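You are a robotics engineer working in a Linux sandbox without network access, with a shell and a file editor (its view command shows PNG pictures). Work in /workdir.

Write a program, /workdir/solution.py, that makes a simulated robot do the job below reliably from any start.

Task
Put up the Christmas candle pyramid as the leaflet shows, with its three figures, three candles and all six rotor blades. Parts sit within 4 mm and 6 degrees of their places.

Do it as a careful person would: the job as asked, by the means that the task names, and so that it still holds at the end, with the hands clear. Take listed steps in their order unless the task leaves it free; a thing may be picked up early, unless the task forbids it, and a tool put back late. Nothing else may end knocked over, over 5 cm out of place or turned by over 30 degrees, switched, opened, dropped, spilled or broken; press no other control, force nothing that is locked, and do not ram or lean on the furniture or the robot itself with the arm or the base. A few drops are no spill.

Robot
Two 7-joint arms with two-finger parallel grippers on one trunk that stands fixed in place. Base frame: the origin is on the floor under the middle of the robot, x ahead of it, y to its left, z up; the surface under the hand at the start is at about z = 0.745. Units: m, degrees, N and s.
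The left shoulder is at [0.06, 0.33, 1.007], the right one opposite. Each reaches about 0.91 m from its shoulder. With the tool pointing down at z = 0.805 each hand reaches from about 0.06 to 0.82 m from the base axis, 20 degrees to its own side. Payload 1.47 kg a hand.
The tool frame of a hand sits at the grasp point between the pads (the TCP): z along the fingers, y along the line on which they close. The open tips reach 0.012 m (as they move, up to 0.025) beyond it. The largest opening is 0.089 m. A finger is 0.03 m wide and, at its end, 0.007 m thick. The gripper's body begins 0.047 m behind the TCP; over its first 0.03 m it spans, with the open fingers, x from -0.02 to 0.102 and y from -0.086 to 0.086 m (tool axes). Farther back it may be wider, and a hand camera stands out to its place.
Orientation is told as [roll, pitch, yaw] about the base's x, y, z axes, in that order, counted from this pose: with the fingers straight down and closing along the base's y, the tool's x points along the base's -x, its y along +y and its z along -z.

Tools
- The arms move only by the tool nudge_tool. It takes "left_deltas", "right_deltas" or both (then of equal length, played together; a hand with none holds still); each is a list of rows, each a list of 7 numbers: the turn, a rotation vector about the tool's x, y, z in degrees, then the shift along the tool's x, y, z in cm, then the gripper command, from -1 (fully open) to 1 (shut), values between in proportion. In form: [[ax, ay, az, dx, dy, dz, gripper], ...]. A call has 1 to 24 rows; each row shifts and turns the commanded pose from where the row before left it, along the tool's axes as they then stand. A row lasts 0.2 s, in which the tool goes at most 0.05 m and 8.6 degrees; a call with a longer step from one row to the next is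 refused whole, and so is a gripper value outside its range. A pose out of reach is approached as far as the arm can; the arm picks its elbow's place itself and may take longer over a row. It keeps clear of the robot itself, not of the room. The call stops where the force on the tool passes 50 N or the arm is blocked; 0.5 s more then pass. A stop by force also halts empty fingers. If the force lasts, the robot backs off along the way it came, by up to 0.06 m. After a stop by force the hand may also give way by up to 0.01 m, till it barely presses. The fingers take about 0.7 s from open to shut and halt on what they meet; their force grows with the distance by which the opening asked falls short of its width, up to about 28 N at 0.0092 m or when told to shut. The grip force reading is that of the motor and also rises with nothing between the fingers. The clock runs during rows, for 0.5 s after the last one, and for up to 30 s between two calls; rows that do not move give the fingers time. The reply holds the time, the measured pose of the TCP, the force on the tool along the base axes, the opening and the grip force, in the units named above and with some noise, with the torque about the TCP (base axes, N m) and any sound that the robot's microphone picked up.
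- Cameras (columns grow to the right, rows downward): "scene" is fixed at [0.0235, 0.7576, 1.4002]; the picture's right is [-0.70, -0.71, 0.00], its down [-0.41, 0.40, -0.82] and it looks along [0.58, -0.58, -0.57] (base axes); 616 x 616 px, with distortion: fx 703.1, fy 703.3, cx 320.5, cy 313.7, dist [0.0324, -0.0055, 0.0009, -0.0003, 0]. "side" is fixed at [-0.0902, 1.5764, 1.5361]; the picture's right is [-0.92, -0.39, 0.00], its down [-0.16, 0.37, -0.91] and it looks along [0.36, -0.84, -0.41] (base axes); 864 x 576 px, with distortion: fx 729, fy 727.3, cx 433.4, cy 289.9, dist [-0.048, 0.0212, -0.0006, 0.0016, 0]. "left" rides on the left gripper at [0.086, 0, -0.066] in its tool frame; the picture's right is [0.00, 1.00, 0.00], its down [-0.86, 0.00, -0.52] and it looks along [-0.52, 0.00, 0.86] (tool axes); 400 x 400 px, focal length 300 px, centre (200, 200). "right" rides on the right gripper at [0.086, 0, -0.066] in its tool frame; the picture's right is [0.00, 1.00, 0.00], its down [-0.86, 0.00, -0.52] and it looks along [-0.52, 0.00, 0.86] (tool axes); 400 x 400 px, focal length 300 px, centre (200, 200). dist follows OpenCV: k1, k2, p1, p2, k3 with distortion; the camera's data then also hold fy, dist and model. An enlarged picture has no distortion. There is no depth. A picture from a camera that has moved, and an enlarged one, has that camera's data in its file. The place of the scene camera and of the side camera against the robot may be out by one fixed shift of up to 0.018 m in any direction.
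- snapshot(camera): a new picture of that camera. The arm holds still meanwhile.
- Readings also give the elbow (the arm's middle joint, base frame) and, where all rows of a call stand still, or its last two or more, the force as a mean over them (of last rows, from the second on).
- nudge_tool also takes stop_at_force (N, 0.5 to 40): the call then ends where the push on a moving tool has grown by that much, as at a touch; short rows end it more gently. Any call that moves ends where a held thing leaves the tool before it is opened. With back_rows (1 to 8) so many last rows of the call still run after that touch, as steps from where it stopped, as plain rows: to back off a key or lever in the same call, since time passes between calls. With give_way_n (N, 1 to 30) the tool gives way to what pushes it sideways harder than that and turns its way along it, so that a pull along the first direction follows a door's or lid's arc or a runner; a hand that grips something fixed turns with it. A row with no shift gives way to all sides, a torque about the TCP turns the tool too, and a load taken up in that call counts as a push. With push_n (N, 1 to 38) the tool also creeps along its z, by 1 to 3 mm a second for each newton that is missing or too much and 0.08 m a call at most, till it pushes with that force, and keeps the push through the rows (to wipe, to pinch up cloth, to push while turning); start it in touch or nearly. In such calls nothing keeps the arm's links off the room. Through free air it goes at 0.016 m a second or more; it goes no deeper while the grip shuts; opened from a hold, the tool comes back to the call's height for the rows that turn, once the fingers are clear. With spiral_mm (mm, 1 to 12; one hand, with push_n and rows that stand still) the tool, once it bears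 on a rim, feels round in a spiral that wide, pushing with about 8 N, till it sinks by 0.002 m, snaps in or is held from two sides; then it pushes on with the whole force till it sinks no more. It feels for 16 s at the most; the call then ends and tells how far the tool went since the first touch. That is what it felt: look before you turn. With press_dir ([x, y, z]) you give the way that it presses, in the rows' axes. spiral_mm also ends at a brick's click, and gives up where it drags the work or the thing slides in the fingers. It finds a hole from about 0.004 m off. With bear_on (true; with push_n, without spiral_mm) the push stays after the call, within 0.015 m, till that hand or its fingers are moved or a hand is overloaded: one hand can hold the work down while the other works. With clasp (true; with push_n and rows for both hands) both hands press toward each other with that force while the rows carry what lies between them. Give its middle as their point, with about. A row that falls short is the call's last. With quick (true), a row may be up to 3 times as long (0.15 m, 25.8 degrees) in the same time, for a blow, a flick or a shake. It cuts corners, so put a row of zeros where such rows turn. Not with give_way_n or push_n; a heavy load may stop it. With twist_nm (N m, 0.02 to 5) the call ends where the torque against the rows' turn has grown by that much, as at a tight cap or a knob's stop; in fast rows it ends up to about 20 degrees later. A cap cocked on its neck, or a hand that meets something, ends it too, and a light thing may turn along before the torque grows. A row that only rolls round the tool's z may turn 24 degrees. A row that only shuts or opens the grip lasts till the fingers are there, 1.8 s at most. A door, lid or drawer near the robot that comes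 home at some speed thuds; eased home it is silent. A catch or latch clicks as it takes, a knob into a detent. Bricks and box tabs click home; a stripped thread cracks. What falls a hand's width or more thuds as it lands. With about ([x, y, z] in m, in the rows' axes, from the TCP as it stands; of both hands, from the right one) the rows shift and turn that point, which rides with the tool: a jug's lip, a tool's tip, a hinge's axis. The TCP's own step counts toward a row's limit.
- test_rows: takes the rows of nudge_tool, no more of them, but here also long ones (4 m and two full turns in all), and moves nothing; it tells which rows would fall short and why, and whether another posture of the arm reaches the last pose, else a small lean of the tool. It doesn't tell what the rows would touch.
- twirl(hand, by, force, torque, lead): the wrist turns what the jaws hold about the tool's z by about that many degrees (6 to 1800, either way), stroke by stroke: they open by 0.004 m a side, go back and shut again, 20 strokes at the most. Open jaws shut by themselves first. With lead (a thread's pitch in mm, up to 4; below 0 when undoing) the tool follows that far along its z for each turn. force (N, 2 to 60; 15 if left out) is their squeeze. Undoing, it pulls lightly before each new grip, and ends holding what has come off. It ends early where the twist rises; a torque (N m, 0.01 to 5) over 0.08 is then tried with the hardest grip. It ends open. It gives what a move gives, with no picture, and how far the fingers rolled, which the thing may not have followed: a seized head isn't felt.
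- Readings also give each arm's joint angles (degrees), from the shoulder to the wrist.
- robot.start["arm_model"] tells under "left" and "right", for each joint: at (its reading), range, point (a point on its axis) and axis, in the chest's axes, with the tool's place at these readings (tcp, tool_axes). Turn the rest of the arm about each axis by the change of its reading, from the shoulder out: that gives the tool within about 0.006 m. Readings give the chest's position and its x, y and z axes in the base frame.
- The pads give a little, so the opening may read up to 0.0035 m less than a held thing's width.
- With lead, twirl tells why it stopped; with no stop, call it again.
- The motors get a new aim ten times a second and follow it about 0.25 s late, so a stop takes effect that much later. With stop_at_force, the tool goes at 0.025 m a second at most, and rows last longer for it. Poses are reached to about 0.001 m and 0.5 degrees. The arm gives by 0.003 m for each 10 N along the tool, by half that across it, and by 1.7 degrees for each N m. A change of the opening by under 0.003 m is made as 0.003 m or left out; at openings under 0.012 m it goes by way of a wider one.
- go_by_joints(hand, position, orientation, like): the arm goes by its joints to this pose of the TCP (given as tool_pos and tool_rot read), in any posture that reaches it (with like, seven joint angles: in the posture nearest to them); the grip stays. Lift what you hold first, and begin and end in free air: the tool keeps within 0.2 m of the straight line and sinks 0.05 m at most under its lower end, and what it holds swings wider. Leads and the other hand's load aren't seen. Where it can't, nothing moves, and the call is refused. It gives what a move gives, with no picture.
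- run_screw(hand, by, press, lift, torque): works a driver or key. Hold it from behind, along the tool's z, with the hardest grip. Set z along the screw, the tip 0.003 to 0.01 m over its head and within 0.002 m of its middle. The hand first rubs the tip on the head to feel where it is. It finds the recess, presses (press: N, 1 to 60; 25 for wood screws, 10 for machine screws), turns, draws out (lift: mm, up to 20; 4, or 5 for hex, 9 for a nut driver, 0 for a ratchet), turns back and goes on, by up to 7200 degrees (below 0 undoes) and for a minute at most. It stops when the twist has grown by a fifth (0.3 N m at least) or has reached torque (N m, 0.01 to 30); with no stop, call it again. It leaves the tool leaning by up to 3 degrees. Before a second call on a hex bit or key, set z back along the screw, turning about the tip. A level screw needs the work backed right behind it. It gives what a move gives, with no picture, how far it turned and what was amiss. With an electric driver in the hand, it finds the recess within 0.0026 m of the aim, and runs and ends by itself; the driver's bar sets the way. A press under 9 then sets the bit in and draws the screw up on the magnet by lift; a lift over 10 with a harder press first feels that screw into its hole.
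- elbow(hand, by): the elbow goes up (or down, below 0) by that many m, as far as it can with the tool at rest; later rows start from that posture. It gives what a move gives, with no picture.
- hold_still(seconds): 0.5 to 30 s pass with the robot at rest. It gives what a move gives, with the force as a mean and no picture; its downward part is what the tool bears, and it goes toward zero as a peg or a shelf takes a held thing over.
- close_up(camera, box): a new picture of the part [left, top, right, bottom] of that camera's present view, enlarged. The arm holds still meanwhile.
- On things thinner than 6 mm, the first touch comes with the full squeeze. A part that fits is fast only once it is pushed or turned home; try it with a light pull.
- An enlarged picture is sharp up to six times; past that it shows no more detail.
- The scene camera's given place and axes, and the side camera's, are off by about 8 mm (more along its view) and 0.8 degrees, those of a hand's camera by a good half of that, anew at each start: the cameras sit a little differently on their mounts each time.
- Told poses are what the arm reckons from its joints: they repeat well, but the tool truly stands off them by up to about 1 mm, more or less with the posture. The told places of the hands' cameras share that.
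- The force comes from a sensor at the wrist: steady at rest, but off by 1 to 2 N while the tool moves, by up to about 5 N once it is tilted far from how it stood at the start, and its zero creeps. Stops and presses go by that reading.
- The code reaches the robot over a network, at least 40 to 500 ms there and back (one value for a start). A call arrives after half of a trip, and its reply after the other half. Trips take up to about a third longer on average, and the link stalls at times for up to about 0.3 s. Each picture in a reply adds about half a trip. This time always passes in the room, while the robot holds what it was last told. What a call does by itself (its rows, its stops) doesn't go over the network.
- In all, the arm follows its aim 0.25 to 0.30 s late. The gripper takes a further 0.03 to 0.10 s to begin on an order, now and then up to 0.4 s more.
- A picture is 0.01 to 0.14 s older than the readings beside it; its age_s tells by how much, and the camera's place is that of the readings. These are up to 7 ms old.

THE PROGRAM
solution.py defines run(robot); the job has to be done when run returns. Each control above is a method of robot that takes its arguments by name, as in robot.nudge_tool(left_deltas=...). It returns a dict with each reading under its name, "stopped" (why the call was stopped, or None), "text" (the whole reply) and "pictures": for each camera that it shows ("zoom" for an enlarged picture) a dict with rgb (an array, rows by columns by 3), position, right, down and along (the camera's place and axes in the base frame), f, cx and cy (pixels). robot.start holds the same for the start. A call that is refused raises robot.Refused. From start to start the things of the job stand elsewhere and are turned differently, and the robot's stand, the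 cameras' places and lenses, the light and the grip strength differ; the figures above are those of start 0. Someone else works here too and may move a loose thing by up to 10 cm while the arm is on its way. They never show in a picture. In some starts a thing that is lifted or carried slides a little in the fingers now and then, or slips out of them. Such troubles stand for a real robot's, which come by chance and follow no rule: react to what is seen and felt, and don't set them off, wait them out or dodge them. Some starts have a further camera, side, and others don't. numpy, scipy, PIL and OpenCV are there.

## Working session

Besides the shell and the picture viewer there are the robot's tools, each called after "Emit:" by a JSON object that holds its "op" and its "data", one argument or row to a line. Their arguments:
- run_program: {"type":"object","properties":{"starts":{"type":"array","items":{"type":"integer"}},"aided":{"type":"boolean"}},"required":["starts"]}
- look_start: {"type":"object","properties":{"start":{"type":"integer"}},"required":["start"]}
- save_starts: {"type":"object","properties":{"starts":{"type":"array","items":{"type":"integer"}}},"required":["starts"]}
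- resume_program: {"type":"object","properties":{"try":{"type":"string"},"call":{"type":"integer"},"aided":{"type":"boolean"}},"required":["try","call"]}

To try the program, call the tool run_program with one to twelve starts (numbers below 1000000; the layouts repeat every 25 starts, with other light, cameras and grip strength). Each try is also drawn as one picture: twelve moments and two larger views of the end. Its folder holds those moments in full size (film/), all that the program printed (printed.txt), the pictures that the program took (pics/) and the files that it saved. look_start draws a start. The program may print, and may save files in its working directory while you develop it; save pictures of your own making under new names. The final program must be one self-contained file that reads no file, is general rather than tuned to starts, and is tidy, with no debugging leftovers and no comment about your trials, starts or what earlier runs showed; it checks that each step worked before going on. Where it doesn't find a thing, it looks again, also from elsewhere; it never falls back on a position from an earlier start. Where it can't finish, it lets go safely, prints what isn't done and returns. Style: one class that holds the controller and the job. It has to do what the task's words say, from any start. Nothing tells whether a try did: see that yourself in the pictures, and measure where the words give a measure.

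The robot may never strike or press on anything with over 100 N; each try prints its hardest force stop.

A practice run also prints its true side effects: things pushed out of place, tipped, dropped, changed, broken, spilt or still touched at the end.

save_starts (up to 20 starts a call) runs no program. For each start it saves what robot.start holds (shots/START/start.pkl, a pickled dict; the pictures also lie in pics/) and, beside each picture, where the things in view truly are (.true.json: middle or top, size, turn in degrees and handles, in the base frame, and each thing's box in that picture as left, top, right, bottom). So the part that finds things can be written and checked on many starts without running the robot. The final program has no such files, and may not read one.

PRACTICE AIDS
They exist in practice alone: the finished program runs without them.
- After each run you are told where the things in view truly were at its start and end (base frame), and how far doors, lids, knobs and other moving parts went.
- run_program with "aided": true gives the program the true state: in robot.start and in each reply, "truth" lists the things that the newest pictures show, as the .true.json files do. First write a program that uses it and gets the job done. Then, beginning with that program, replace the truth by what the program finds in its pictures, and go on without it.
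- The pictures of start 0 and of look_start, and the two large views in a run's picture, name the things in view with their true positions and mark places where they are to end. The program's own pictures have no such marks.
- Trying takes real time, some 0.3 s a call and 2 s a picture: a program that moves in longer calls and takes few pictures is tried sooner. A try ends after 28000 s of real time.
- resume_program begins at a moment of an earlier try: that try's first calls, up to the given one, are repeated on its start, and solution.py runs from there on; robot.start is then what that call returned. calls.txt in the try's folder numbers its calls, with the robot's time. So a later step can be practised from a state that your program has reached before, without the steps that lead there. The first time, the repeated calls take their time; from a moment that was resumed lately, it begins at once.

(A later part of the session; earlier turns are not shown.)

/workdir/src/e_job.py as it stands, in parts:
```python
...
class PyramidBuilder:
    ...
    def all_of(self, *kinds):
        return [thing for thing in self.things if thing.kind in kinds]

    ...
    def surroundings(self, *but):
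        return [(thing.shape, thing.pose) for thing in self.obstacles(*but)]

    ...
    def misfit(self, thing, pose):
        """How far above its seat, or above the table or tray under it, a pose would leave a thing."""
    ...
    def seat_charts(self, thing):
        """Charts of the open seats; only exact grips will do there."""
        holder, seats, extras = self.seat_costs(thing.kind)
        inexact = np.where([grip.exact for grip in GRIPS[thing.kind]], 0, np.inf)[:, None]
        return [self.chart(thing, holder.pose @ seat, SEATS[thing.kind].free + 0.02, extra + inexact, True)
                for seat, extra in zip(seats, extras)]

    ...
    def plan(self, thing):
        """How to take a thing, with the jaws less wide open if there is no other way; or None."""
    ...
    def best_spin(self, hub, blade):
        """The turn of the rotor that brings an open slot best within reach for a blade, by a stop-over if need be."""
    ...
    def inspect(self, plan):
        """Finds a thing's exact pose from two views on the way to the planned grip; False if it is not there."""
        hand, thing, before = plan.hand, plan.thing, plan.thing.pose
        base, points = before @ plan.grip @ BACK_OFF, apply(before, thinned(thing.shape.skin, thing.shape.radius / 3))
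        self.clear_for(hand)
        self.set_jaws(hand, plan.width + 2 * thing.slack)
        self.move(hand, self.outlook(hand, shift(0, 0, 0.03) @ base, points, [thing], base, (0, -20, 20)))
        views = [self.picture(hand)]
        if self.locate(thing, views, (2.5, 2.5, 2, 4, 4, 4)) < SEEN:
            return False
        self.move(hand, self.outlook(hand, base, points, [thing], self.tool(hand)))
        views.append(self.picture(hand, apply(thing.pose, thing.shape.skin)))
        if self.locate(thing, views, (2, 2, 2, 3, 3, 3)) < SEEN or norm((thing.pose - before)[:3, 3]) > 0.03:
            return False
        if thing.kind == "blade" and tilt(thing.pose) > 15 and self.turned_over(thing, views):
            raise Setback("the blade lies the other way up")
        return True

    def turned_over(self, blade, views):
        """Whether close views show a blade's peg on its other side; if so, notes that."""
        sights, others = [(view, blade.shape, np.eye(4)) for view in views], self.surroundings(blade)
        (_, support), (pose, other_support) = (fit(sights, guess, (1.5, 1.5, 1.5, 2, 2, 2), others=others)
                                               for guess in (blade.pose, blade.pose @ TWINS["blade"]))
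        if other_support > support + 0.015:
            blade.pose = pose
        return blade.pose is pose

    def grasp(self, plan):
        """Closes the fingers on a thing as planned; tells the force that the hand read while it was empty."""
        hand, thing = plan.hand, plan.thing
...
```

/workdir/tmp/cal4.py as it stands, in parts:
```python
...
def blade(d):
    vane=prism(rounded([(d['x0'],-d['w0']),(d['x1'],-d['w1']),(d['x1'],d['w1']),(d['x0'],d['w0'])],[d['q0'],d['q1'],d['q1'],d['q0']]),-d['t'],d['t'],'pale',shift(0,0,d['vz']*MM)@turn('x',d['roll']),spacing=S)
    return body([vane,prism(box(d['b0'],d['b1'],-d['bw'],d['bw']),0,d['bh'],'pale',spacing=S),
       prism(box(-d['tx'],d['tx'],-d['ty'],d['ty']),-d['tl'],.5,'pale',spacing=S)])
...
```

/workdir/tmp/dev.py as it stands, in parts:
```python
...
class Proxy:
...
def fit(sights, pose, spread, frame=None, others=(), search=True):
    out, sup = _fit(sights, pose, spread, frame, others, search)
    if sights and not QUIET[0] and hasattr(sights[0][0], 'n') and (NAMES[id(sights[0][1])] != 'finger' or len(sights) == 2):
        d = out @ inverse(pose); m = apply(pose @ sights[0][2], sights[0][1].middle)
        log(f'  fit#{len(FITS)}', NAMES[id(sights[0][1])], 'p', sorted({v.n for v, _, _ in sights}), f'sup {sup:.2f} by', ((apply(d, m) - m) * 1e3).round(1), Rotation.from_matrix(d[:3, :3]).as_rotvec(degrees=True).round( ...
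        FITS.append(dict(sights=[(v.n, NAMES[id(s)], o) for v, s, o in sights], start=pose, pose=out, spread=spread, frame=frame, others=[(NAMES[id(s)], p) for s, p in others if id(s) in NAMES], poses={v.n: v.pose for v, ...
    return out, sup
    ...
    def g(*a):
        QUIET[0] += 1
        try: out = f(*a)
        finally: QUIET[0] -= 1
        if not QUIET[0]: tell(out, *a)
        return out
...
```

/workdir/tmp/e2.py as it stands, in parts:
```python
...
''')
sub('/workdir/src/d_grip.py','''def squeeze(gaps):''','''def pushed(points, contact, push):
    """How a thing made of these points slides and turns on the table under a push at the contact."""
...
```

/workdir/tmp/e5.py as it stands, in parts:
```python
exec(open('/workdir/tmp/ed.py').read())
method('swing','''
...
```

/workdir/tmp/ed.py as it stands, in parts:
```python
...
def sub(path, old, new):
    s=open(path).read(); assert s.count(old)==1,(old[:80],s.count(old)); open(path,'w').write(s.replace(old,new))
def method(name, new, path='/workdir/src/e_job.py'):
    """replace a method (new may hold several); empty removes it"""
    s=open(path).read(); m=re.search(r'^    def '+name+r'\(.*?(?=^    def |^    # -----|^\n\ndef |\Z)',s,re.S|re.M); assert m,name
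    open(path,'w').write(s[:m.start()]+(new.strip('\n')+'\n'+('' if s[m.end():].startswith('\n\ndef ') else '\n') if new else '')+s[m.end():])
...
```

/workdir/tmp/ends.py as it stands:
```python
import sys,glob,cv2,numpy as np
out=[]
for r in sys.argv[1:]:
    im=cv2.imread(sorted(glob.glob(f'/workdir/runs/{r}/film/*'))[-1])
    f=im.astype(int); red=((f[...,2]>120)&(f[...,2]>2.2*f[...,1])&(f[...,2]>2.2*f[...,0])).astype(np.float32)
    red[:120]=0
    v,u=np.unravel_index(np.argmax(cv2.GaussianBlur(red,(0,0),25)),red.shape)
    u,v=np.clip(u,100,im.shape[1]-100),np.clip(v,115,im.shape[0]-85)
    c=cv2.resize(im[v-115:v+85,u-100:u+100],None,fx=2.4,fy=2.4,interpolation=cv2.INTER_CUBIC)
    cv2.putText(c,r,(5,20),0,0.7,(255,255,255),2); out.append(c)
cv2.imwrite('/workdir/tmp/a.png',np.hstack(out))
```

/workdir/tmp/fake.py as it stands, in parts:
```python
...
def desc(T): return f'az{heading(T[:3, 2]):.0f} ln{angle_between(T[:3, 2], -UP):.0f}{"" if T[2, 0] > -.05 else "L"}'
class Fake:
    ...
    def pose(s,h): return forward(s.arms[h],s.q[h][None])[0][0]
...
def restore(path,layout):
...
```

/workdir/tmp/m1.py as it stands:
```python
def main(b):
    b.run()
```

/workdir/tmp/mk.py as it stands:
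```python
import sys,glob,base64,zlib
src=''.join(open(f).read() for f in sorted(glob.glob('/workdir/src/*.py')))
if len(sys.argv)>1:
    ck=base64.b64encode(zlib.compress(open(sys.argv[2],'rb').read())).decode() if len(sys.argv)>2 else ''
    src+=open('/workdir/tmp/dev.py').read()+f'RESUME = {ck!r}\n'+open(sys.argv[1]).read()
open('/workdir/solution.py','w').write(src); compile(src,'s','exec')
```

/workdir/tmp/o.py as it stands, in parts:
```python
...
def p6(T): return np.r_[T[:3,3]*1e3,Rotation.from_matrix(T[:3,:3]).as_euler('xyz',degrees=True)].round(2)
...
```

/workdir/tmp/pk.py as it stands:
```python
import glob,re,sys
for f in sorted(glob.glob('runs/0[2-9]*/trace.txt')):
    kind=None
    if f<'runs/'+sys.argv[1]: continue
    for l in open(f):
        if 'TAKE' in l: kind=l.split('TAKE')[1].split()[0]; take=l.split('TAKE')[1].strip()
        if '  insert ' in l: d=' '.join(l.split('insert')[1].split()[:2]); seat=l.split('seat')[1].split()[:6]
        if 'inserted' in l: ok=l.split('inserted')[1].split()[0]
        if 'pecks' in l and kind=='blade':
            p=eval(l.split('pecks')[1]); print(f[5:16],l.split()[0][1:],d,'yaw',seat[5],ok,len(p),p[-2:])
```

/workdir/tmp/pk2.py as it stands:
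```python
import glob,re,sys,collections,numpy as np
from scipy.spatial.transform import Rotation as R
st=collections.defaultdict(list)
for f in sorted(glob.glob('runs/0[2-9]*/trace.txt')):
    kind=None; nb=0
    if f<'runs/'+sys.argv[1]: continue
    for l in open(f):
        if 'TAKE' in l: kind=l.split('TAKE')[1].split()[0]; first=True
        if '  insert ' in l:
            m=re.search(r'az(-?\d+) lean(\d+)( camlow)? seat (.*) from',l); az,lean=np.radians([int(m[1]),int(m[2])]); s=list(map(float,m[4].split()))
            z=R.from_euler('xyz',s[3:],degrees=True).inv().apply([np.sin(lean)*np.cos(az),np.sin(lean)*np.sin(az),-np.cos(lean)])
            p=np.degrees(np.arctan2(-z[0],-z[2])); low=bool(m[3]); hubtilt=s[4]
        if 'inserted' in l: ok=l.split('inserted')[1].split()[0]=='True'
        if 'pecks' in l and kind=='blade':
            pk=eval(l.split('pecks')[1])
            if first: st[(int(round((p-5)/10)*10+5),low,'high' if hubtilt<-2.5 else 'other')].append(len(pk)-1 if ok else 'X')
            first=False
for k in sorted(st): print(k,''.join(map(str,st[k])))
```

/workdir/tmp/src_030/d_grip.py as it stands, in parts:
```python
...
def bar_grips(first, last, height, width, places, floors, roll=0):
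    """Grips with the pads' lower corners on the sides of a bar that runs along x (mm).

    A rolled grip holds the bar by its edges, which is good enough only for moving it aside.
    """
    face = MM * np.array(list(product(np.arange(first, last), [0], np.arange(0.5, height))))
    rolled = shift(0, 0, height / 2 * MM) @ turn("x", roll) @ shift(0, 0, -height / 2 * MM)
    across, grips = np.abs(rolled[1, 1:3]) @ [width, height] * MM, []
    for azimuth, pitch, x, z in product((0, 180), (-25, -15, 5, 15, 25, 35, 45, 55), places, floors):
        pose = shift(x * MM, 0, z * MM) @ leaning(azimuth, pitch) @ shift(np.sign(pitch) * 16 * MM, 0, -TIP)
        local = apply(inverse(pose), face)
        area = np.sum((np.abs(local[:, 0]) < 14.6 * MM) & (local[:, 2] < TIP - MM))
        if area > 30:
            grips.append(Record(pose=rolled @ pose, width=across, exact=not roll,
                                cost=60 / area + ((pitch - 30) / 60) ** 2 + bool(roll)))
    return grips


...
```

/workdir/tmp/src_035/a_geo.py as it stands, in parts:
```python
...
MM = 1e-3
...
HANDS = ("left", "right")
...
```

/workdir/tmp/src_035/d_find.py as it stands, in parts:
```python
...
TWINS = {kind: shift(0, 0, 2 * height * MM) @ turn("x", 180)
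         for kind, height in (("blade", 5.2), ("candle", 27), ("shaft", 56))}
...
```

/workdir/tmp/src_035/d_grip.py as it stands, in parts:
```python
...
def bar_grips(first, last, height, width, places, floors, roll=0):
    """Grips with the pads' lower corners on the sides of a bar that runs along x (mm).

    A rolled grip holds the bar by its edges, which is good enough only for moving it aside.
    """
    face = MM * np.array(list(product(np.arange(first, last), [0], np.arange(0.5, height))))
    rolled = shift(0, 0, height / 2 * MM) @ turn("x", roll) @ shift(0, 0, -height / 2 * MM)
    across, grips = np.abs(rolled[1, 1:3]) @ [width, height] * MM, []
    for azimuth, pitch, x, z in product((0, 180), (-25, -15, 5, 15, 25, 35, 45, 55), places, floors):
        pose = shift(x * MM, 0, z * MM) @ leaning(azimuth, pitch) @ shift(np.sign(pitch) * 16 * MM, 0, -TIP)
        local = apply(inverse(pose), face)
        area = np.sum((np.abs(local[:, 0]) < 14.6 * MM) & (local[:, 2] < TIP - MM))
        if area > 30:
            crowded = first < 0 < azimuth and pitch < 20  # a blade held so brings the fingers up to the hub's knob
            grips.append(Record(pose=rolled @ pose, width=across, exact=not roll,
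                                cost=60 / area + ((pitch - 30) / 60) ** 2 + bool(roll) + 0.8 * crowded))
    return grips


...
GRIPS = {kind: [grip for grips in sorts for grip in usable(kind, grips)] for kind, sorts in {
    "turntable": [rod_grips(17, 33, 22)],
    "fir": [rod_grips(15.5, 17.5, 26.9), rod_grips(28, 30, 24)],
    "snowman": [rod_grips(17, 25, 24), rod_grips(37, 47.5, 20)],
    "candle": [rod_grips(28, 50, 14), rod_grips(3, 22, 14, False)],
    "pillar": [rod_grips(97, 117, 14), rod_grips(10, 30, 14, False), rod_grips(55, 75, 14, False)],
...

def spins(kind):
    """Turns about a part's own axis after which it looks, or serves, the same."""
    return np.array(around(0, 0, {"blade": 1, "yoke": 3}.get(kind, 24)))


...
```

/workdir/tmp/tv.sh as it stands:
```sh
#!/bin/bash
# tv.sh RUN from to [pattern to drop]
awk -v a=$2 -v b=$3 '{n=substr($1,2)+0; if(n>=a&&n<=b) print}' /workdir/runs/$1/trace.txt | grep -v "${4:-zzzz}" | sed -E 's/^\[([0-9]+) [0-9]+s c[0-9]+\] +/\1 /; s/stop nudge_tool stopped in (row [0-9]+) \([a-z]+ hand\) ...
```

```bash
cd /workdir; cat > tmp/e36.py <<'E'
exec(open('/workdir/tmp/ed.py').read())
G='/workdir/src/d_grip.py'
sub(G,'''            crowded = first < 0 < azimuth and pitch < 20  # a blade held so brings the fingers up to the hub's knob
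''','')
sub(G,'''cost=60 / area + ((pitch - 30) / 60) ** 2 + bool(roll) + 0.8 * crowded))''','''cost=60 / area + ((pitch - 30) / 60) ** 2 + bool(roll)))''')
sub(G,'''def spins(kind):''','''def seat_risk(kind, grip):
    """A cost for how poorly a grip serves to set a part in."""
    if not grip.exact:
        return np.inf
    # Steep fingers crowd the hub's knob and hide a blade's peg; very flat ones crowd the hub's top.
    inward = np.degrees(np.arcsin(-grip.pose[0, 2]))
    return np.interp(inward, (-15, -5, 15, 35, 45, 55), (0, 1.6, 1.6, 0, 0, 0.8)) if kind == "blade" else 0


def spins(kind):''')
sub(J,'''        """Charts of the open seats; only exact grips will do there."""
''','''        """Charts of the open seats; risky grips count for more after failures."""
''')
sub(J,'''        inexact = np.where([grip.exact for grip in GRIPS[thing.kind]], 0, np.inf)[:, None]
''','''        risks = np.array([[seat_risk(thing.kind, grip)] for grip in GRIPS[thing.kind]]) * (1 + min(thing.failures, 2))
''')
sub(J,'extra + inexact, True)','extra + risks, True)')
method('turned_over','''
    def turned_over(self, blade, views):
        """Whether close views show a blade's peg on its other side, and not sunk in the table; if so, notes that."""
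        sights, others = [(view, blade.shape, np.eye(4)) for view in views], self.surroundings(blade)
        results = [fit(sights, guess, (1.5, 1.5, 1.5, 2, 2, 2), others=others)
                   for guess in (blade.pose, blade.pose @ TWINS["blade"])]
        worth, other_worth = (support + min(self.misfit(blade, pose) + 2 * MM, 0) / 0.05 for pose, support in results)
        if other_worth > worth + 0.015:
            blade.pose = results[1][0]
        return blade.pose is results[1][0]
''')
E
python3 tmp/e36.py; awk 'length>120' src/*.py; python3 tmp/mk.py tmp/m1.py; cat tmp/o.py | head; cat > tmp/t36.py <<'E'
exec(open('/workdir/tmp/fake.py').read())
import glob,time
print(sorted({(round(float(np.degrees(np.arcsin(-g.pose[0,2])))),round(float(seat_risk('blade',g)),2)) for g in GRIPS['blade'] if g.exact}))
for ck,lay in (('035_start75/ck729',75),('035_start75/ck1013',75),('035_start81/ck579',81),('031_start89/ck826',89),('030_start62/ck630',62)):
    fs=sorted(glob.glob(f'/workdir/runs/{ck.split("/")[0]}/ck*.pkl'),key=lambda f:abs(int(f.split('/ck')[1][:-4])-int(ck.split('ck')[1])))
    r,b=restore(fs[0],lay)
    loose=[t for t in b.all_of('blade') if not t.parent]; t0=time.time()
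    print(fs[0],len(loose),[h for h in HANDS if b.held[h]])
    for t in loose[:3]:
        a=b.best_spin(b.all_of('hub')[0],t); p=b.plan(t)
        print('   ',p6(t.pose).round(),'spin',a,p and (p.hand,round(p.cost,1),desc(t.pose@p.grip),round(float(np.degrees(np.arcsin(-p.grip[0,2])))),p.stop is not None),round(time.time()-t0))
E
OMP_NUM_THREADS=1 python3 tmp/t36.py
```

```text
import sys,pickle,json,glob,time,os
sys.path.insert(0,'/workdir/tmp')
from mont import mont
for f in sorted(glob.glob('/workdir/src/*.py')): exec(compile(open(f).read(),f,'exec'))
def toview(d):
    if 'make_view' in globals(): return make_view(d['rgb'],d['pose'],d['f'],d['centre'],d['tool'],d['gap'])
    return Record(rgb=d['rgb'],tone=cv2.GaussianBlur(np.log(d['rgb'].astype(np.float32)+25),(0,0),0.7),pose=d['pose'],f=d['f'],centre=d['centre'],tool=d['tool'],gap=d['gap'],hand=[(FINGER,d['tool']@p) for p in finger_poses(d['gap'])])
def draw(view,items,scale=1,others=(),im=None,col=(255,255,0)):
    if im is None: im=cv2.resize(view.rgb[...,::-1],None,fx=scale,fy=scale,interpolation=cv2.INTER_CUBIC)
    for sh,pose in items:
[(-55, 0.0), (-45, 0.0), (-35, 0.0), (-25, 0.0), (-15, 0.0), (5, 1.6), (15, 1.6), (25, 0.8), (35, 0.0), (45, 0.0), (55, 0.8)]
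/workdir/runs/035_start75/ck729.pkl 5 []
    [566. -17. 764.  -1.   2. -90.] spin 0 ('right', np.float64(3.7), 'az91 ln47', 45, False) 1
    [633. -16. 765.  -1.   2. -90.] spin 0 ('right', np.float64(3.5), 'az91 ln47', 45, False) 3
    [ 567. -139.  765.    0.    2.  -90.] spin 0 ('right', np.float64(3.5), 'az90 ln47', 45, False) 3
/workdir/runs/035_start75/ck1013.pkl 5 []
    [633. -16. 765.  -1.   2. -90.] spin 0 ('left', np.float64(4.9), 'az95 ln7', 5, False) 4
    [ 567. -139.  765.    0.    2.  -90.] spin 0 ('right', np.float64(3.8), 'az90 ln47', 45, False) 5
    [ 633. -138.  766.    1.    3.  -90.] spin 0 ('right', np.float64(3.6), 'az89 ln48', 45, False) 6
/workdir/runs/035_start81/ck579.pkl 5 []
    [ 633. -239.  765.   -2.    3.  -90.] spin 0 ('right', np.float64(2.9), 'az93 ln48', 45, False) 1
    [ 567. -239.  766.   -2.    3.  -90.] spin 0 ('right', np.float64(2.9), 'az93 ln48', 45, False) 1
    [ 632. -117.  767.   -2.    3.  -90.] spin 0 ('right', np.float64(2.8), 'az92 ln48', 45, False) 2
/workdir/runs/031_start89/ck831.pkl 2 ['right']
    [ 560. -118.  766.    0.    3.  -91.] spin 0 ('right', np.float64(3.9), 'az89 ln48', 45, False) 1
    [ 761. -203.  756.  -10.   -1.  113.] spin 0 ('right', np.float64(3.8), 'az-53 ln35', 35, False) 2
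/workdir/runs/030_start62/ck626.pkl 6 []
    [698. -66. 764.  -2.   1. -90.] spin 0 ('right', np.float64(4.6), 'az94 ln26', 25, False) 3
    [ 632. -188.  764.   -1.    2.  -90.] spin 0 ('right', np.float64(4.2), 'az91 ln48', 45, False) 6
    [632. -66. 766.  -2.   3. -90.] spin 0 ('left', np.float64(3.6), 'az-97 ln12', -15, False) 8
```

```bash
cd /workdir; cp -r src tmp/src_036; python3 tmp/mk.py tmp/m1.py
```

```text
(no output)
```

Emit:
{"op": "run_program", "data": {
  "starts": [82,84,85,87],
  "aided": true
}}

```text
start 82: the program ran to its end; ended at 1503 s after 877 calls; force stops 0; side effects: none; picture: runs/036_start82/film.png
truly, at the start (base frame, m): pyramid plinth middle [0.702, 0.008, 0.76], turned 170.0 degrees; turntable middle [0.658, 0.203, 0.768], turned -90.0 degrees; wooden snowman middle [0.546, -0.213, 0.781], turned -90.0 degrees; wooden fir middle [0.522, -0.312, 0.781], turned 87.0 degrees; wooden fir middle [0.513, -0.439, 0.756], turned 173.0 degrees; slim red candle middle [0.722, -0.133, 0.772], turned 125.0 degrees; turned pillar middle [0.75, 0.365, 0.815], turned -90.0 degrees; slim red candle middle [0.546, -0.255, 0.778], turned -90.0 degrees; turned pillar middle [0.75, 0.305, 0.815], turned -90.0 degrees; slim red candle middle [0.505, -0.35, 0.772], turned 63.0 degrees; turned pillar middle [0.75, 0.245, 0.815], turned -90.0 degrees; pyramid shaft middle [0.75, 0.185, 0.812], turned -90.0 degrees; three-armed yoke middle [0.605, 0.323, 0.755], turned -90.0 degrees; rotor hub middle [0.562, 0.195, 0.774], turned -90.0 degrees; rotor blade middle [0.748, -0.213, 0.767], turned -90.0 degrees; rotor blade middle [0.748, -0.335, 0.767], turned -90.0 degrees
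truly, at the end (base frame, m): pyramid plinth middle [0.702, 0.007, 0.76], turned 170.0 degrees; turntable middle [0.702, 0.007, 0.78], turned -128.0 degrees; wooden snowman middle [0.731, 0.019, 0.795], turned 21.0 degrees; wooden fir middle [0.677, 0.027, 0.796], turned 158.0 degrees; wooden fir middle [0.697, -0.024, 0.796], turned 11.0 degrees; slim red candle middle [0.761, -0.042, 0.79], turned 122.0 degrees; turned pillar middle [0.651, 0.05, 0.814], turned -100.0 degrees; slim red candle middle [0.63, -0.019, 0.79], turned -115.0 degrees; turned pillar middle [0.69, -0.058, 0.813], turned -114.0 degrees; slim red candle middle [0.715, 0.083, 0.79], turned -8.0 degrees; turned pillar middle [0.764, 0.03, 0.814], turned -115.0 degrees; pyramid shaft middle [0.702, 0.007, 0.838], turned -75.0 degrees; three-armed yoke middle [0.699, -0.009, 0.87], turned 170.0 degrees; rotor hub middle [0.702, 0.008, 0.912], turned 22.0 degrees; rotor blade middle [0.651, 0.047, 0.903], turned 142.0 degrees; rotor blade middle [0.71, 0.071, 0.903], turned 82.0 degrees
Setback: the pillar did not go in.
Setback: the blade is not where it was.
The pyramid is up.

start 84: the program ran to its end; ended at 1508 s after 846 calls; force stops 0; side effects: none; picture: runs/036_start84/film.png
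truly, at the start (base frame, m): pyramid plinth middle [0.69, 0.101, 0.76], turned -83.0 degrees; turntable middle [0.658, 0.288, 0.768], turned -88.0 degrees; wooden snowman middle [0.51, -0.056, 0.774], turned -25.0 degrees; wooden fir middle [0.593, -0.246, 0.763], turned -128.0 degrees; wooden fir middle [0.526, -0.311, 0.775], turned -53.0 degrees; slim red candle middle [0.573, -0.11, 0.778], turned -134.0 degrees; turned pillar middle [0.745, 0.452, 0.815], turned -88.0 degrees; slim red candle middle [0.506, -0.224, 0.772], turned 178.0 degrees; turned pillar middle [0.747, 0.392, 0.815], turned -88.0 degrees; slim red candle middle [0.595, -0.299, 0.772], turned 135.0 degrees; turned pillar middle [0.749, 0.332, 0.815], turned -88.0 degrees; pyramid shaft middle [0.75, 0.272, 0.812], turned -88.0 degrees; three-armed yoke middle [0.601, 0.406, 0.755], turned -88.0 degrees; rotor hub middle [0.562, 0.277, 0.774], turned -88.0 degrees; rotor blade middle [0.754, -0.093, 0.767], turned -88.0 degrees; rotor blade middle [0.775, -0.214, 0.757], turned -135.0 degrees
truly, at the end (base frame, m): pyramid plinth middle [0.69, 0.101, 0.76], turned -83.0 degrees; turntable middle [0.69, 0.101, 0.78], turned -83.0 degrees; wooden snowman middle [0.659, 0.097, 0.795], turned 97.0 degrees; wooden fir middle [0.703, 0.13, 0.796], turned 148.0 degrees; wooden fir middle [0.71, 0.076, 0.796], turned -47.0 degrees; slim red candle middle [0.72, 0.172, 0.79], turned -64.0 degrees; turned pillar middle [0.664, 0.04, 0.814], turned -113.0 degrees; slim red candle middle [0.613, 0.091, 0.79], turned 173.0 degrees; turned pillar middle [0.65, 0.154, 0.814], turned -83.0 degrees; slim red candle middle [0.736, 0.04, 0.79], turned 135.0 degrees; turned pillar middle [0.755, 0.108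, 0.814], turned -98.0 degrees; pyramid shaft middle [0.69, 0.101, 0.838], turned -67.0 degrees; three-armed yoke middle [0.683, 0.086, 0.87], turned 157.0 degrees; rotor hub middle [0.69, 0.101, 0.912], turned -142.0 degrees; rotor blade middle [0.75, 0.077, 0.903], turned -22.0 degrees; rotor blade middle [0.699, 0.038, 0.903], turned -83.0 degrees
The pyramid is up.

start 85: the program ran to its end; ended at 1492 s after 864 calls; force stops 0; side effects: none; picture: runs/036_start85/film.png
truly, at the start (base frame, m): pyramid plinth middle [0.68, -0.022, 0.76], turned -84.0 degrees; turntable middle [0.616, 0.196, 0.768], turned -100.0 degrees; wooden snowman middle [0.496, -0.213, 0.781], turned -90.0 degrees; wooden fir middle [0.544, -0.331, 0.769], turned -123.0 degrees; wooden fir middle [0.496, -0.378, 0.782], turned -90.0 degrees; slim red candle middle [0.519, -0.137, 0.772], turned 95.0 degrees; turned pillar middle [0.736, 0.339, 0.815], turned -100.0 degrees; slim red candle middle [0.496, -0.255, 0.778], turned -90.0 degrees; turned pillar middle [0.725, 0.28, 0.815], turned -100.0 degrees; slim red candle middle [0.458, -0.388, 0.772], turned 67.0 degrees; turned pillar middle [0.714, 0.221, 0.815], turned -100.0 degrees; pyramid shaft middle [0.704, 0.162, 0.812], turned -100.0 degrees; three-armed yoke middle [0.585, 0.324, 0.755], turned -100.0 degrees; rotor hub middle [0.52, 0.205, 0.774], turned -100.0 degrees; rotor blade middle [0.786, -0.328, 0.752], turned -85.0 degrees; rotor blade middle [0.698, -0.335, 0.767], turned -90.0 degrees
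truly, at the end (base frame, m): pyramid plinth middle [0.681, -0.022, 0.76], turned -84.0 degrees; turntable middle [0.681, -0.022, 0.78], turned -45.0 degrees; wooden snowman middle [0.673, 0.009, 0.795], turned -2.0 degrees; wooden fir middle [0.712, -0.03, 0.796], turned -162.0 degrees; wooden fir middle [0.658, -0.045, 0.796], turned 90.0 degrees; slim red candle middle [0.726, -0.084, 0.79], turned 168.0 degrees; turned pillar middle [0.654, -0.082, 0.814], turned -129.0 degrees; slim red candle middle [0.604, -0.03, 0.79], turned -99.0 degrees; turned pillar middle [0.746, -0.015, 0.814], turned 171.0 degrees; slim red candle middle [0.712, 0.048, 0.79], turned -5.0 degrees; turned pillar middle [0.642, 0.032, 0.814], turned -99.0 degrees; pyramid shaft middle [0.681, -0.022, 0.838], turned -94.0 degrees; three-armed yoke middle [0.697, -0.02, 0.87], turned -84.0 degrees; rotor hub middle [0.681, -0.022, 0.912], turned 15.0 degrees; rotor blade middle [0.697, 0.04, 0.903], turned 75.0 degrees; rotor blade middle [0.665, -0.084, 0.903], turned -105.0 degrees
Setback: the fingers did not close on the blade.
Setback: the blade is not where it was.
The pyramid is up.

start 87: the program ran to its end; ended at 1456 s after 913 calls; force stops 0; side effects: none; picture: runs/036_start87/film.png
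truly, at the start (base frame, m): pyramid plinth middle [0.688, 0.093, 0.76], turned -76.0 degrees; turntable middle [0.608, 0.303, 0.768], turned -90.0 degrees; wooden snowman middle [0.46, 0.016, 0.756], turned 63.0 degrees; wooden fir middle [0.445, -0.311, 0.757], turned 107.0 degrees; wooden fir middle [0.556, -0.36, 0.756], turned 0.0 degrees; slim red candle middle [0.475, -0.091, 0.78], turned -45.0 degrees; turned pillar middle [0.7, 0.465, 0.815], turned -90.0 degrees; slim red candle middle [0.496, -0.155, 0.778], turned -90.0 degrees; turned pillar middle [0.7, 0.405, 0.815], turned -90.0 degrees; slim red candle middle [0.475, -0.234, 0.78], turned -105.0 degrees; turned pillar middle [0.7, 0.345, 0.815], turned -90.0 degrees; pyramid shaft middle [0.7, 0.285, 0.812], turned -90.0 degrees; three-armed yoke middle [0.555, 0.423, 0.755], turned -90.0 degrees; rotor hub middle [0.512, 0.295, 0.774], turned -90.0 degrees; rotor blade middle [0.698, -0.113, 0.767], turned -90.0 degrees; rotor blade middle [0.743, -0.31, 0.752], turned -104.0 degrees
truly, at the end (base frame, m): pyramid plinth middle [0.688, 0.093, 0.76], turned -76.0 degrees; turntable middle [0.688, 0.093, 0.78], turned -156.0 degrees; wooden snowman middle [0.675, 0.122, 0.795], turned 165.0 degrees; wooden fir middle [0.67, 0.068, 0.796], turned 4.0 degrees; wooden fir middle [0.72, 0.09, 0.796], turned 127.0 degrees; slim red candle middle [0.71, 0.167, 0.79], turned -151.0 degrees; turned pillar middle [0.67, 0.029, 0.814], turned -105.0 degrees; slim red candle middle [0.614, 0.074, 0.79], turned -151.0 degrees; turned pillar middle [0.642, 0.14, 0.814], turned -91.0 degrees; slim red candle middle [0.742, 0.037, 0.79], turned 180.0 degrees; turned pillar middle [0.752, 0.109, 0.813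], turned -106.0 degrees; pyramid shaft middle [0.688, 0.093, 0.838], turned -33.0 degrees; three-armed yoke middle [0.704, 0.096, 0.87], turned -76.0 degrees; rotor hub middle [0.688, 0.093, 0.912], turned 54.0 degrees; rotor blade middle [0.65, 0.041, 0.903], turned -126.0 degrees; rotor blade middle [0.726, 0.145, 0.904], turned 54.0 degrees
Setback: the blade did not go in.
The pyramid is up.
```

```bash
cd /workdir; python3 tmp/ends.py 036_start82 036_start84 036_start85 036_start87; grep -H "SETBACK\|SOUND\|REFUSED\|WRIGGLE\|OFF PLAN\|SHOVE\|PRESS" runs/036_*/trace.txt | cut -c1-200; python3 tmp/pk2.py 036; python3 tmp/pk.py 036 | grep False
```

```text
runs/036_start82/trace.txt:[370 636s c128] SETBACK in place : the pillar did not go in
runs/036_start82/trace.txt:[666 1083s c191] SETBACK in take : the blade is not where it was
runs/036_start85/trace.txt:[562 919s c178] SETBACK in take : the fingers did not close on the blade
runs/036_start85/trace.txt:[568 944s c190] SETBACK in take : the blade is not where it was
runs/036_start87/trace.txt:[291 540s c137] WRIGGLE [ 0.1  0.3 -1.8]
runs/036_start87/trace.txt:[330 589s c142] WRIGGLE [-0.7  0.1 -2. ]
runs/036_start87/trace.txt:[338 600s c142] WRIGGLE [-0.2  0.3 -1.8]
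runs/036_start87/trace.txt:[681 1082s c213] SETBACK in place : the blade did not go in
(-35, False, 'high') 111
(-35, False, 'other') 1
(-25, False, 'other') 11
(-15, False, 'high') 1
(-15, False, 'other') 1
(35, False, 'high') 1
(45, False, 'high') 1111111
(45, False, 'other') 11111X11
036_start87 681 az26 lean43 yaw -158.0 False 5 [[-0.1, -0.4, 8.3], [0.2, 1.2, 8.3]]
```

View /workdir/tmp/a.png

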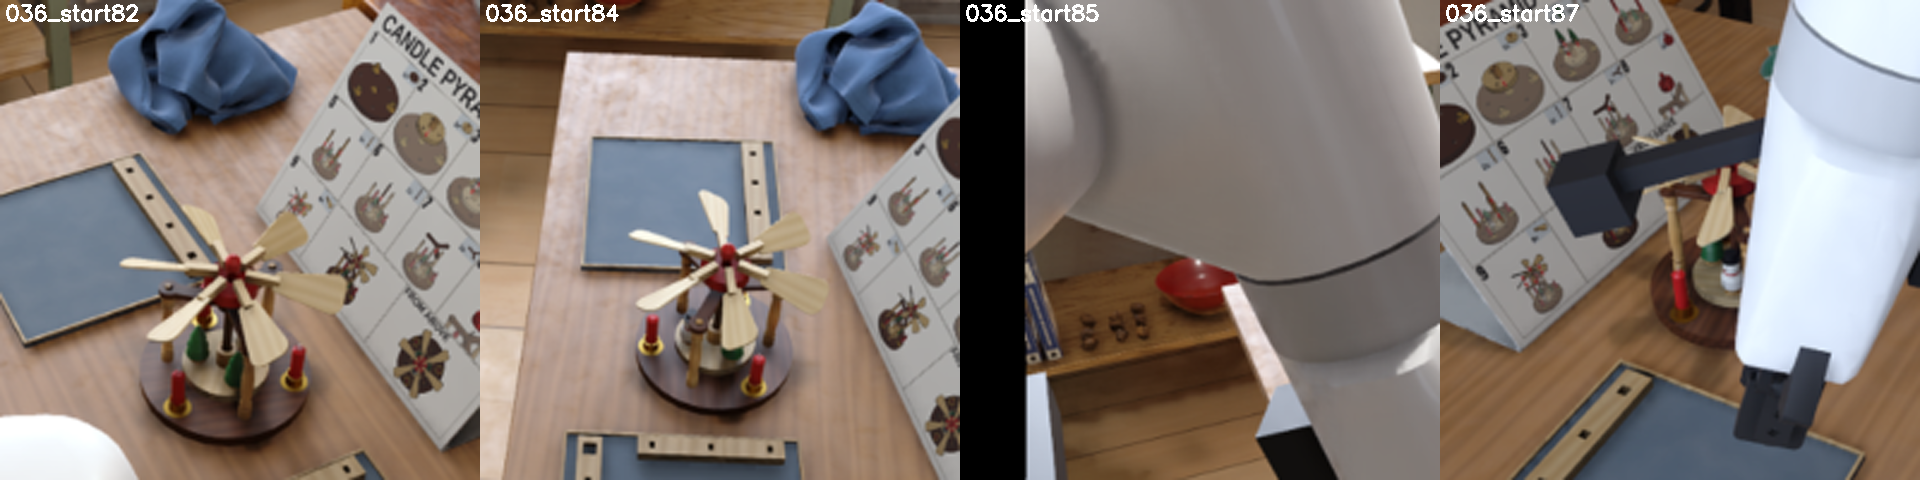

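```bash
cd /workdir; ls runs/036_start85 runs/036_start85/film | head -70 | tr '\n' ' '; ls runs/036_start85/pics | tail -6; cat > tmp/last.py <<'E'
import sys,glob,cv2,numpy as np
rows=[]
for r in sys.argv[1:]:
    fs=sorted(glob.glob(f'/workdir/runs/{r}/pics/*.png')+glob.glob(f'/workdir/runs/{r}/pics/*.jpg'),key=lambda f:int(f.split('/')[-1].split('_')[0]))[-4:]
    ims=[cv2.resize(cv2.imread(f),(400,400)) for f in fs]
    cv2.putText(ims[0],r,(4,18),0,0.6,(255,255,255),2); rows.append(np.hstack(ims))
cv2.imwrite('/workdir/tmp/a.png',np.vstack(rows))
E
python3 tmp/last.py 036_start85 036_start87;  W=170 tmp/tv.sh 036_start85 540 600 'xxx' | grep -v "hub p" | head -50;  W=170 tmp/tv.sh 036_start82 655 690 'xxx' | grep -v "hub p" | head -30
```

```text
runs/036_start85: calls.txt ck100.pkl ck118.pkl ck134.pkl ck163.pkl ck177.pkl ck203.pkl ck218.pkl ck246.pkl ck261.pkl ck279.pkl ck29.pkl ck296.pkl ck312.pkl ck329.pkl ck354.pkl ck370.pkl ck388.pkl ck402.pkl ck419.pkl ck432.pkl ck456.pkl ck468.pkl ck486.pkl ck501.pkl ck516.pkl ck530.pkl ck546.pkl ck562.pkl ck568.pkl ck578.pkl ck590.pkl ck598.pkl ck613.pkl ck632.pkl ck647.pkl ck672.pkl ck687.pkl ck702.pkl ck717.pkl ck737.pkl ck750.pkl ck766.pkl ck794.pkl ck809.pkl ck837.pkl ck86.pkl film film.png log.pkl pics printed.txt solution.py trace.txt  runs/036_start85/film: 00_0s.png 01_37s.png 02_107s.png 03_179s.png 04_254s.png 05_355s.png 06_542s.png 07_742s.png 08_924s.png 09_1079s.png 10_1332s.png 11_1492s.png 908_right.json
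908_right.png
914_right.json
914_right.png
919_right.json
919_right.png
540 insert az-43 lean16 seat 680.9 -23.6 888.8 -0.2 0.1 45.0 from 0.3 0.3 14.5 -0.1 -0.3 -0.1 F [ 0.4 -0.4 0. ]
542 touch row 18 [[0.3, -0.3, 1.2]]
543 inserted True 0.7 -1.0 -0.2 -0.5 0.0 -0.1 F [0.2 0. 6. ]
543 pecks [[0.1, 0.9, 0.0], [0.7, -1.0, -0.2]]
543 letgo gap 0.0156 F [0.2 0. 6. ]
546 VERIFIED hub True
546 TAKE blade 781.2 -283.2 756.4 -32.3 8.8 -85.2 right cost 8.4 w14 s4 az-23 lean14 STOP 584.7 182.0 764.4 -32.0 10.0 -45.0
554 fit#213 blade p [118] sup 0.88 by [-1.9 -0.6 -0.3] [-0.9 0.4 0. ] -> 779.3 -283.7 755.5 -32.8 7.9 -85.2
556 fit#214 blade p [118, 119] sup 0.87 by [ 0.2 -0.6 -1.3] [ 0.1 -0. -0.1] -> 779.6 -284.3 754.2 -32.8 8.0 -85.3
556 fit#215 blade p [118, 119] sup 0.82 by [-0.2 -0.3 -0. ] [ 1.4 -0. 0.2] -> 779.2 -284.8 756.6 -32.6 9.4 -85.1
556 fit#216 blade p [118, 119] sup 0.86 by [ 0.2 0.2 -1.1] [-0.9 -0.1 -0.2] -> 779.5 -284.4 754.8 -32.6 8.5 -85.3
556 fit#217 blade p [118, 119] sup 0.73 by [ 0.2 0.3 -1.3] [-1.2 -0.2 -0.2] -> 785.2 -285.2 763.0 147.5 8.2 -85.3
560 letgo gap 0.0 F [ 0. -0.6 0.7]
562 SETBACK in take : the fingers did not close on the blade
562 TAKE blade 779.2 -284.8 756.6 -32.6 9.4 -85.1 right cost 9.8 w14 s4 az68 lean27 STOP 511.1 -108.7 758.4 -32.0 10.0 90.0
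568 fit#218 blade p [120] sup 0.28 by [1.7 0.8 0.5] [-0.3 0.6 5.4] -> 776.8 -284.6 756.9 -33.3 9.2 -79.8
568 LOSE blade
568 SETBACK in take : the blade is not where it was
568 SEARCH ['blade'] 1
578 fit#219 blade tray p [121, 122, 123] sup 0.88 by [-0.6 -0.6 0.9] [ 0. -0. 0.2] -> 599.8 -276.4 745.4 0.2 -0.0 0.1
578 racks []
578 detect blade [121, 123] [(0.24, 762, -289, 761, 33)]
578 ENTER [('blade', 0.24, 762, -289, 761, 33)] 
578 TAKE blade 762.2 -288.8 760.6 -31.8 9.4 -83.3 right cost 8.0 w14 s4 az-18 lean14 STOP 469.7 71.9 758.4 -32.0 10.0 0.0
581 fit#220 blade p [124] sup 0.86 by [-0.1 -0.5 -2.4] [-0.4 1.3 -0.2] -> 762.3 -289.3 758.1 -33.1 9.1 -83.7
581 fit#221 blade p [124] sup 0.87 by [0.1 0. 0. ] [-0.5 0.3 -0. ] -> 762.4 -289.2 757.2 -33.4 8.6 -83.8
583 fit#222 blade p [124, 125] sup 0.85 by [ 0.1 0.3 -1.9] [-0.1 -0.1 -0.2] -> 762.6 -288.9 755.3 -33.4 8.6 -83.9
583 fit#223 blade p [124, 125] sup 0.84 by [-0.1 -0.1 -0. ] [-0.2 0.1 0. ] -> 762.5 -289.0 755.6 -33.5 8.3 -83.9
583 fit#224 blade p [124, 125] sup 0.84 by [ 0.1 0.1 -0.6] [ 0.1 -0.1 -0.1] -> 762.6 -288.9 755.1 -33.4 8.5 -83.9
583 fit#225 blade p [124, 125] sup 0.75 by [ 0.1 0.2 -0.8] [-0.6 -0.2 -0.1] -> 768.5 -289.4 762.9 146.7 7.7 -84.0
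590 dF [-0.1 -0.2 0.1]
590 lifted gap 0.0141 F [-0.2 -0.6 0.9]
590 PUTDOWN blade
596 letgo gap 0.0141 F [ 0.8 -0.8 2.8]
598 TAKE blade 470.1 72.5 755.7 -31.9 9.8 0.1 right cost 3.2 w9 s4 az-77 lean32 
657 touch row 6 [[-0.6, -0.6, -0.5]]
657 letgo gap 0.0093 F [-0.6 -0.6 -0.5]
659 TAKE blade 581.1 -225.3 777.1 -32.1 10.1 0.1 right cost 3.2 w9 s4 az-44 lean38 
666 fit#269 blade p [137] sup 0.22 by [-0.5 1.3 -1.5] [-1. 3.6 -1.1] -> 581.0 -223.0 778.5 -33.2 13.6 -1.2
666 LOSE blade
666 SETBACK in take : the blade is not where it was
666 SEARCH ['blade'] 1
678 fit#270 blade tray p [138, 139, 140] sup 0.91 by [0.1 0.1 0.5] [ 0. -0.1 0.1] -> 650.9 -275.4 745.0 0.1 -0.1 -0.1
678 racks []
678 detect blade [138, 140] [(0.33, 578, -219, 762, 26), (0.09, 580, -213, 758, 16)]
678 ENTER [('blade', 0.33, 578, -219, 762, 26)] 
678 TAKE blade 577.6 -219.0 761.8 -26.4 1.0 -3.3 right cost 3.6 w9 s4 az-36 lean42 
681 fit#271 blade p [141] sup 0.88 by [-1.1 0.7 0.5] [-3.4 0.1 0.1] -> 576.5 -218.5 762.2 -29.8 0.9 -3.2
683 fit#272 blade p [141, 142] sup 0.84 by [ 0.7 -0.3 -0.4] [ 0.8 -0.3 -0.1] -> 577.2 -218.6 761.6 -29.0 0.6 -3.3
683 fit#273 blade p [141, 142] sup 0.84 by [ 0. -0. -0.1] [ 0. -0. 0.] -> 577.2 -218.7 761.5 -29.0 0.6 -3.3
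683 fit#274 blade p [141, 142] sup 0.77 by [ 0.3 -0.3 -0.6] [-0.3 -0.1 0.1] -> 577.8 -214.0 770.0 150.7 0.5 -3.2
690 dF [-0.1 0. 0.3]
690 lifted gap 0.0093 F [-1.6 -0.2 -0.6]
```

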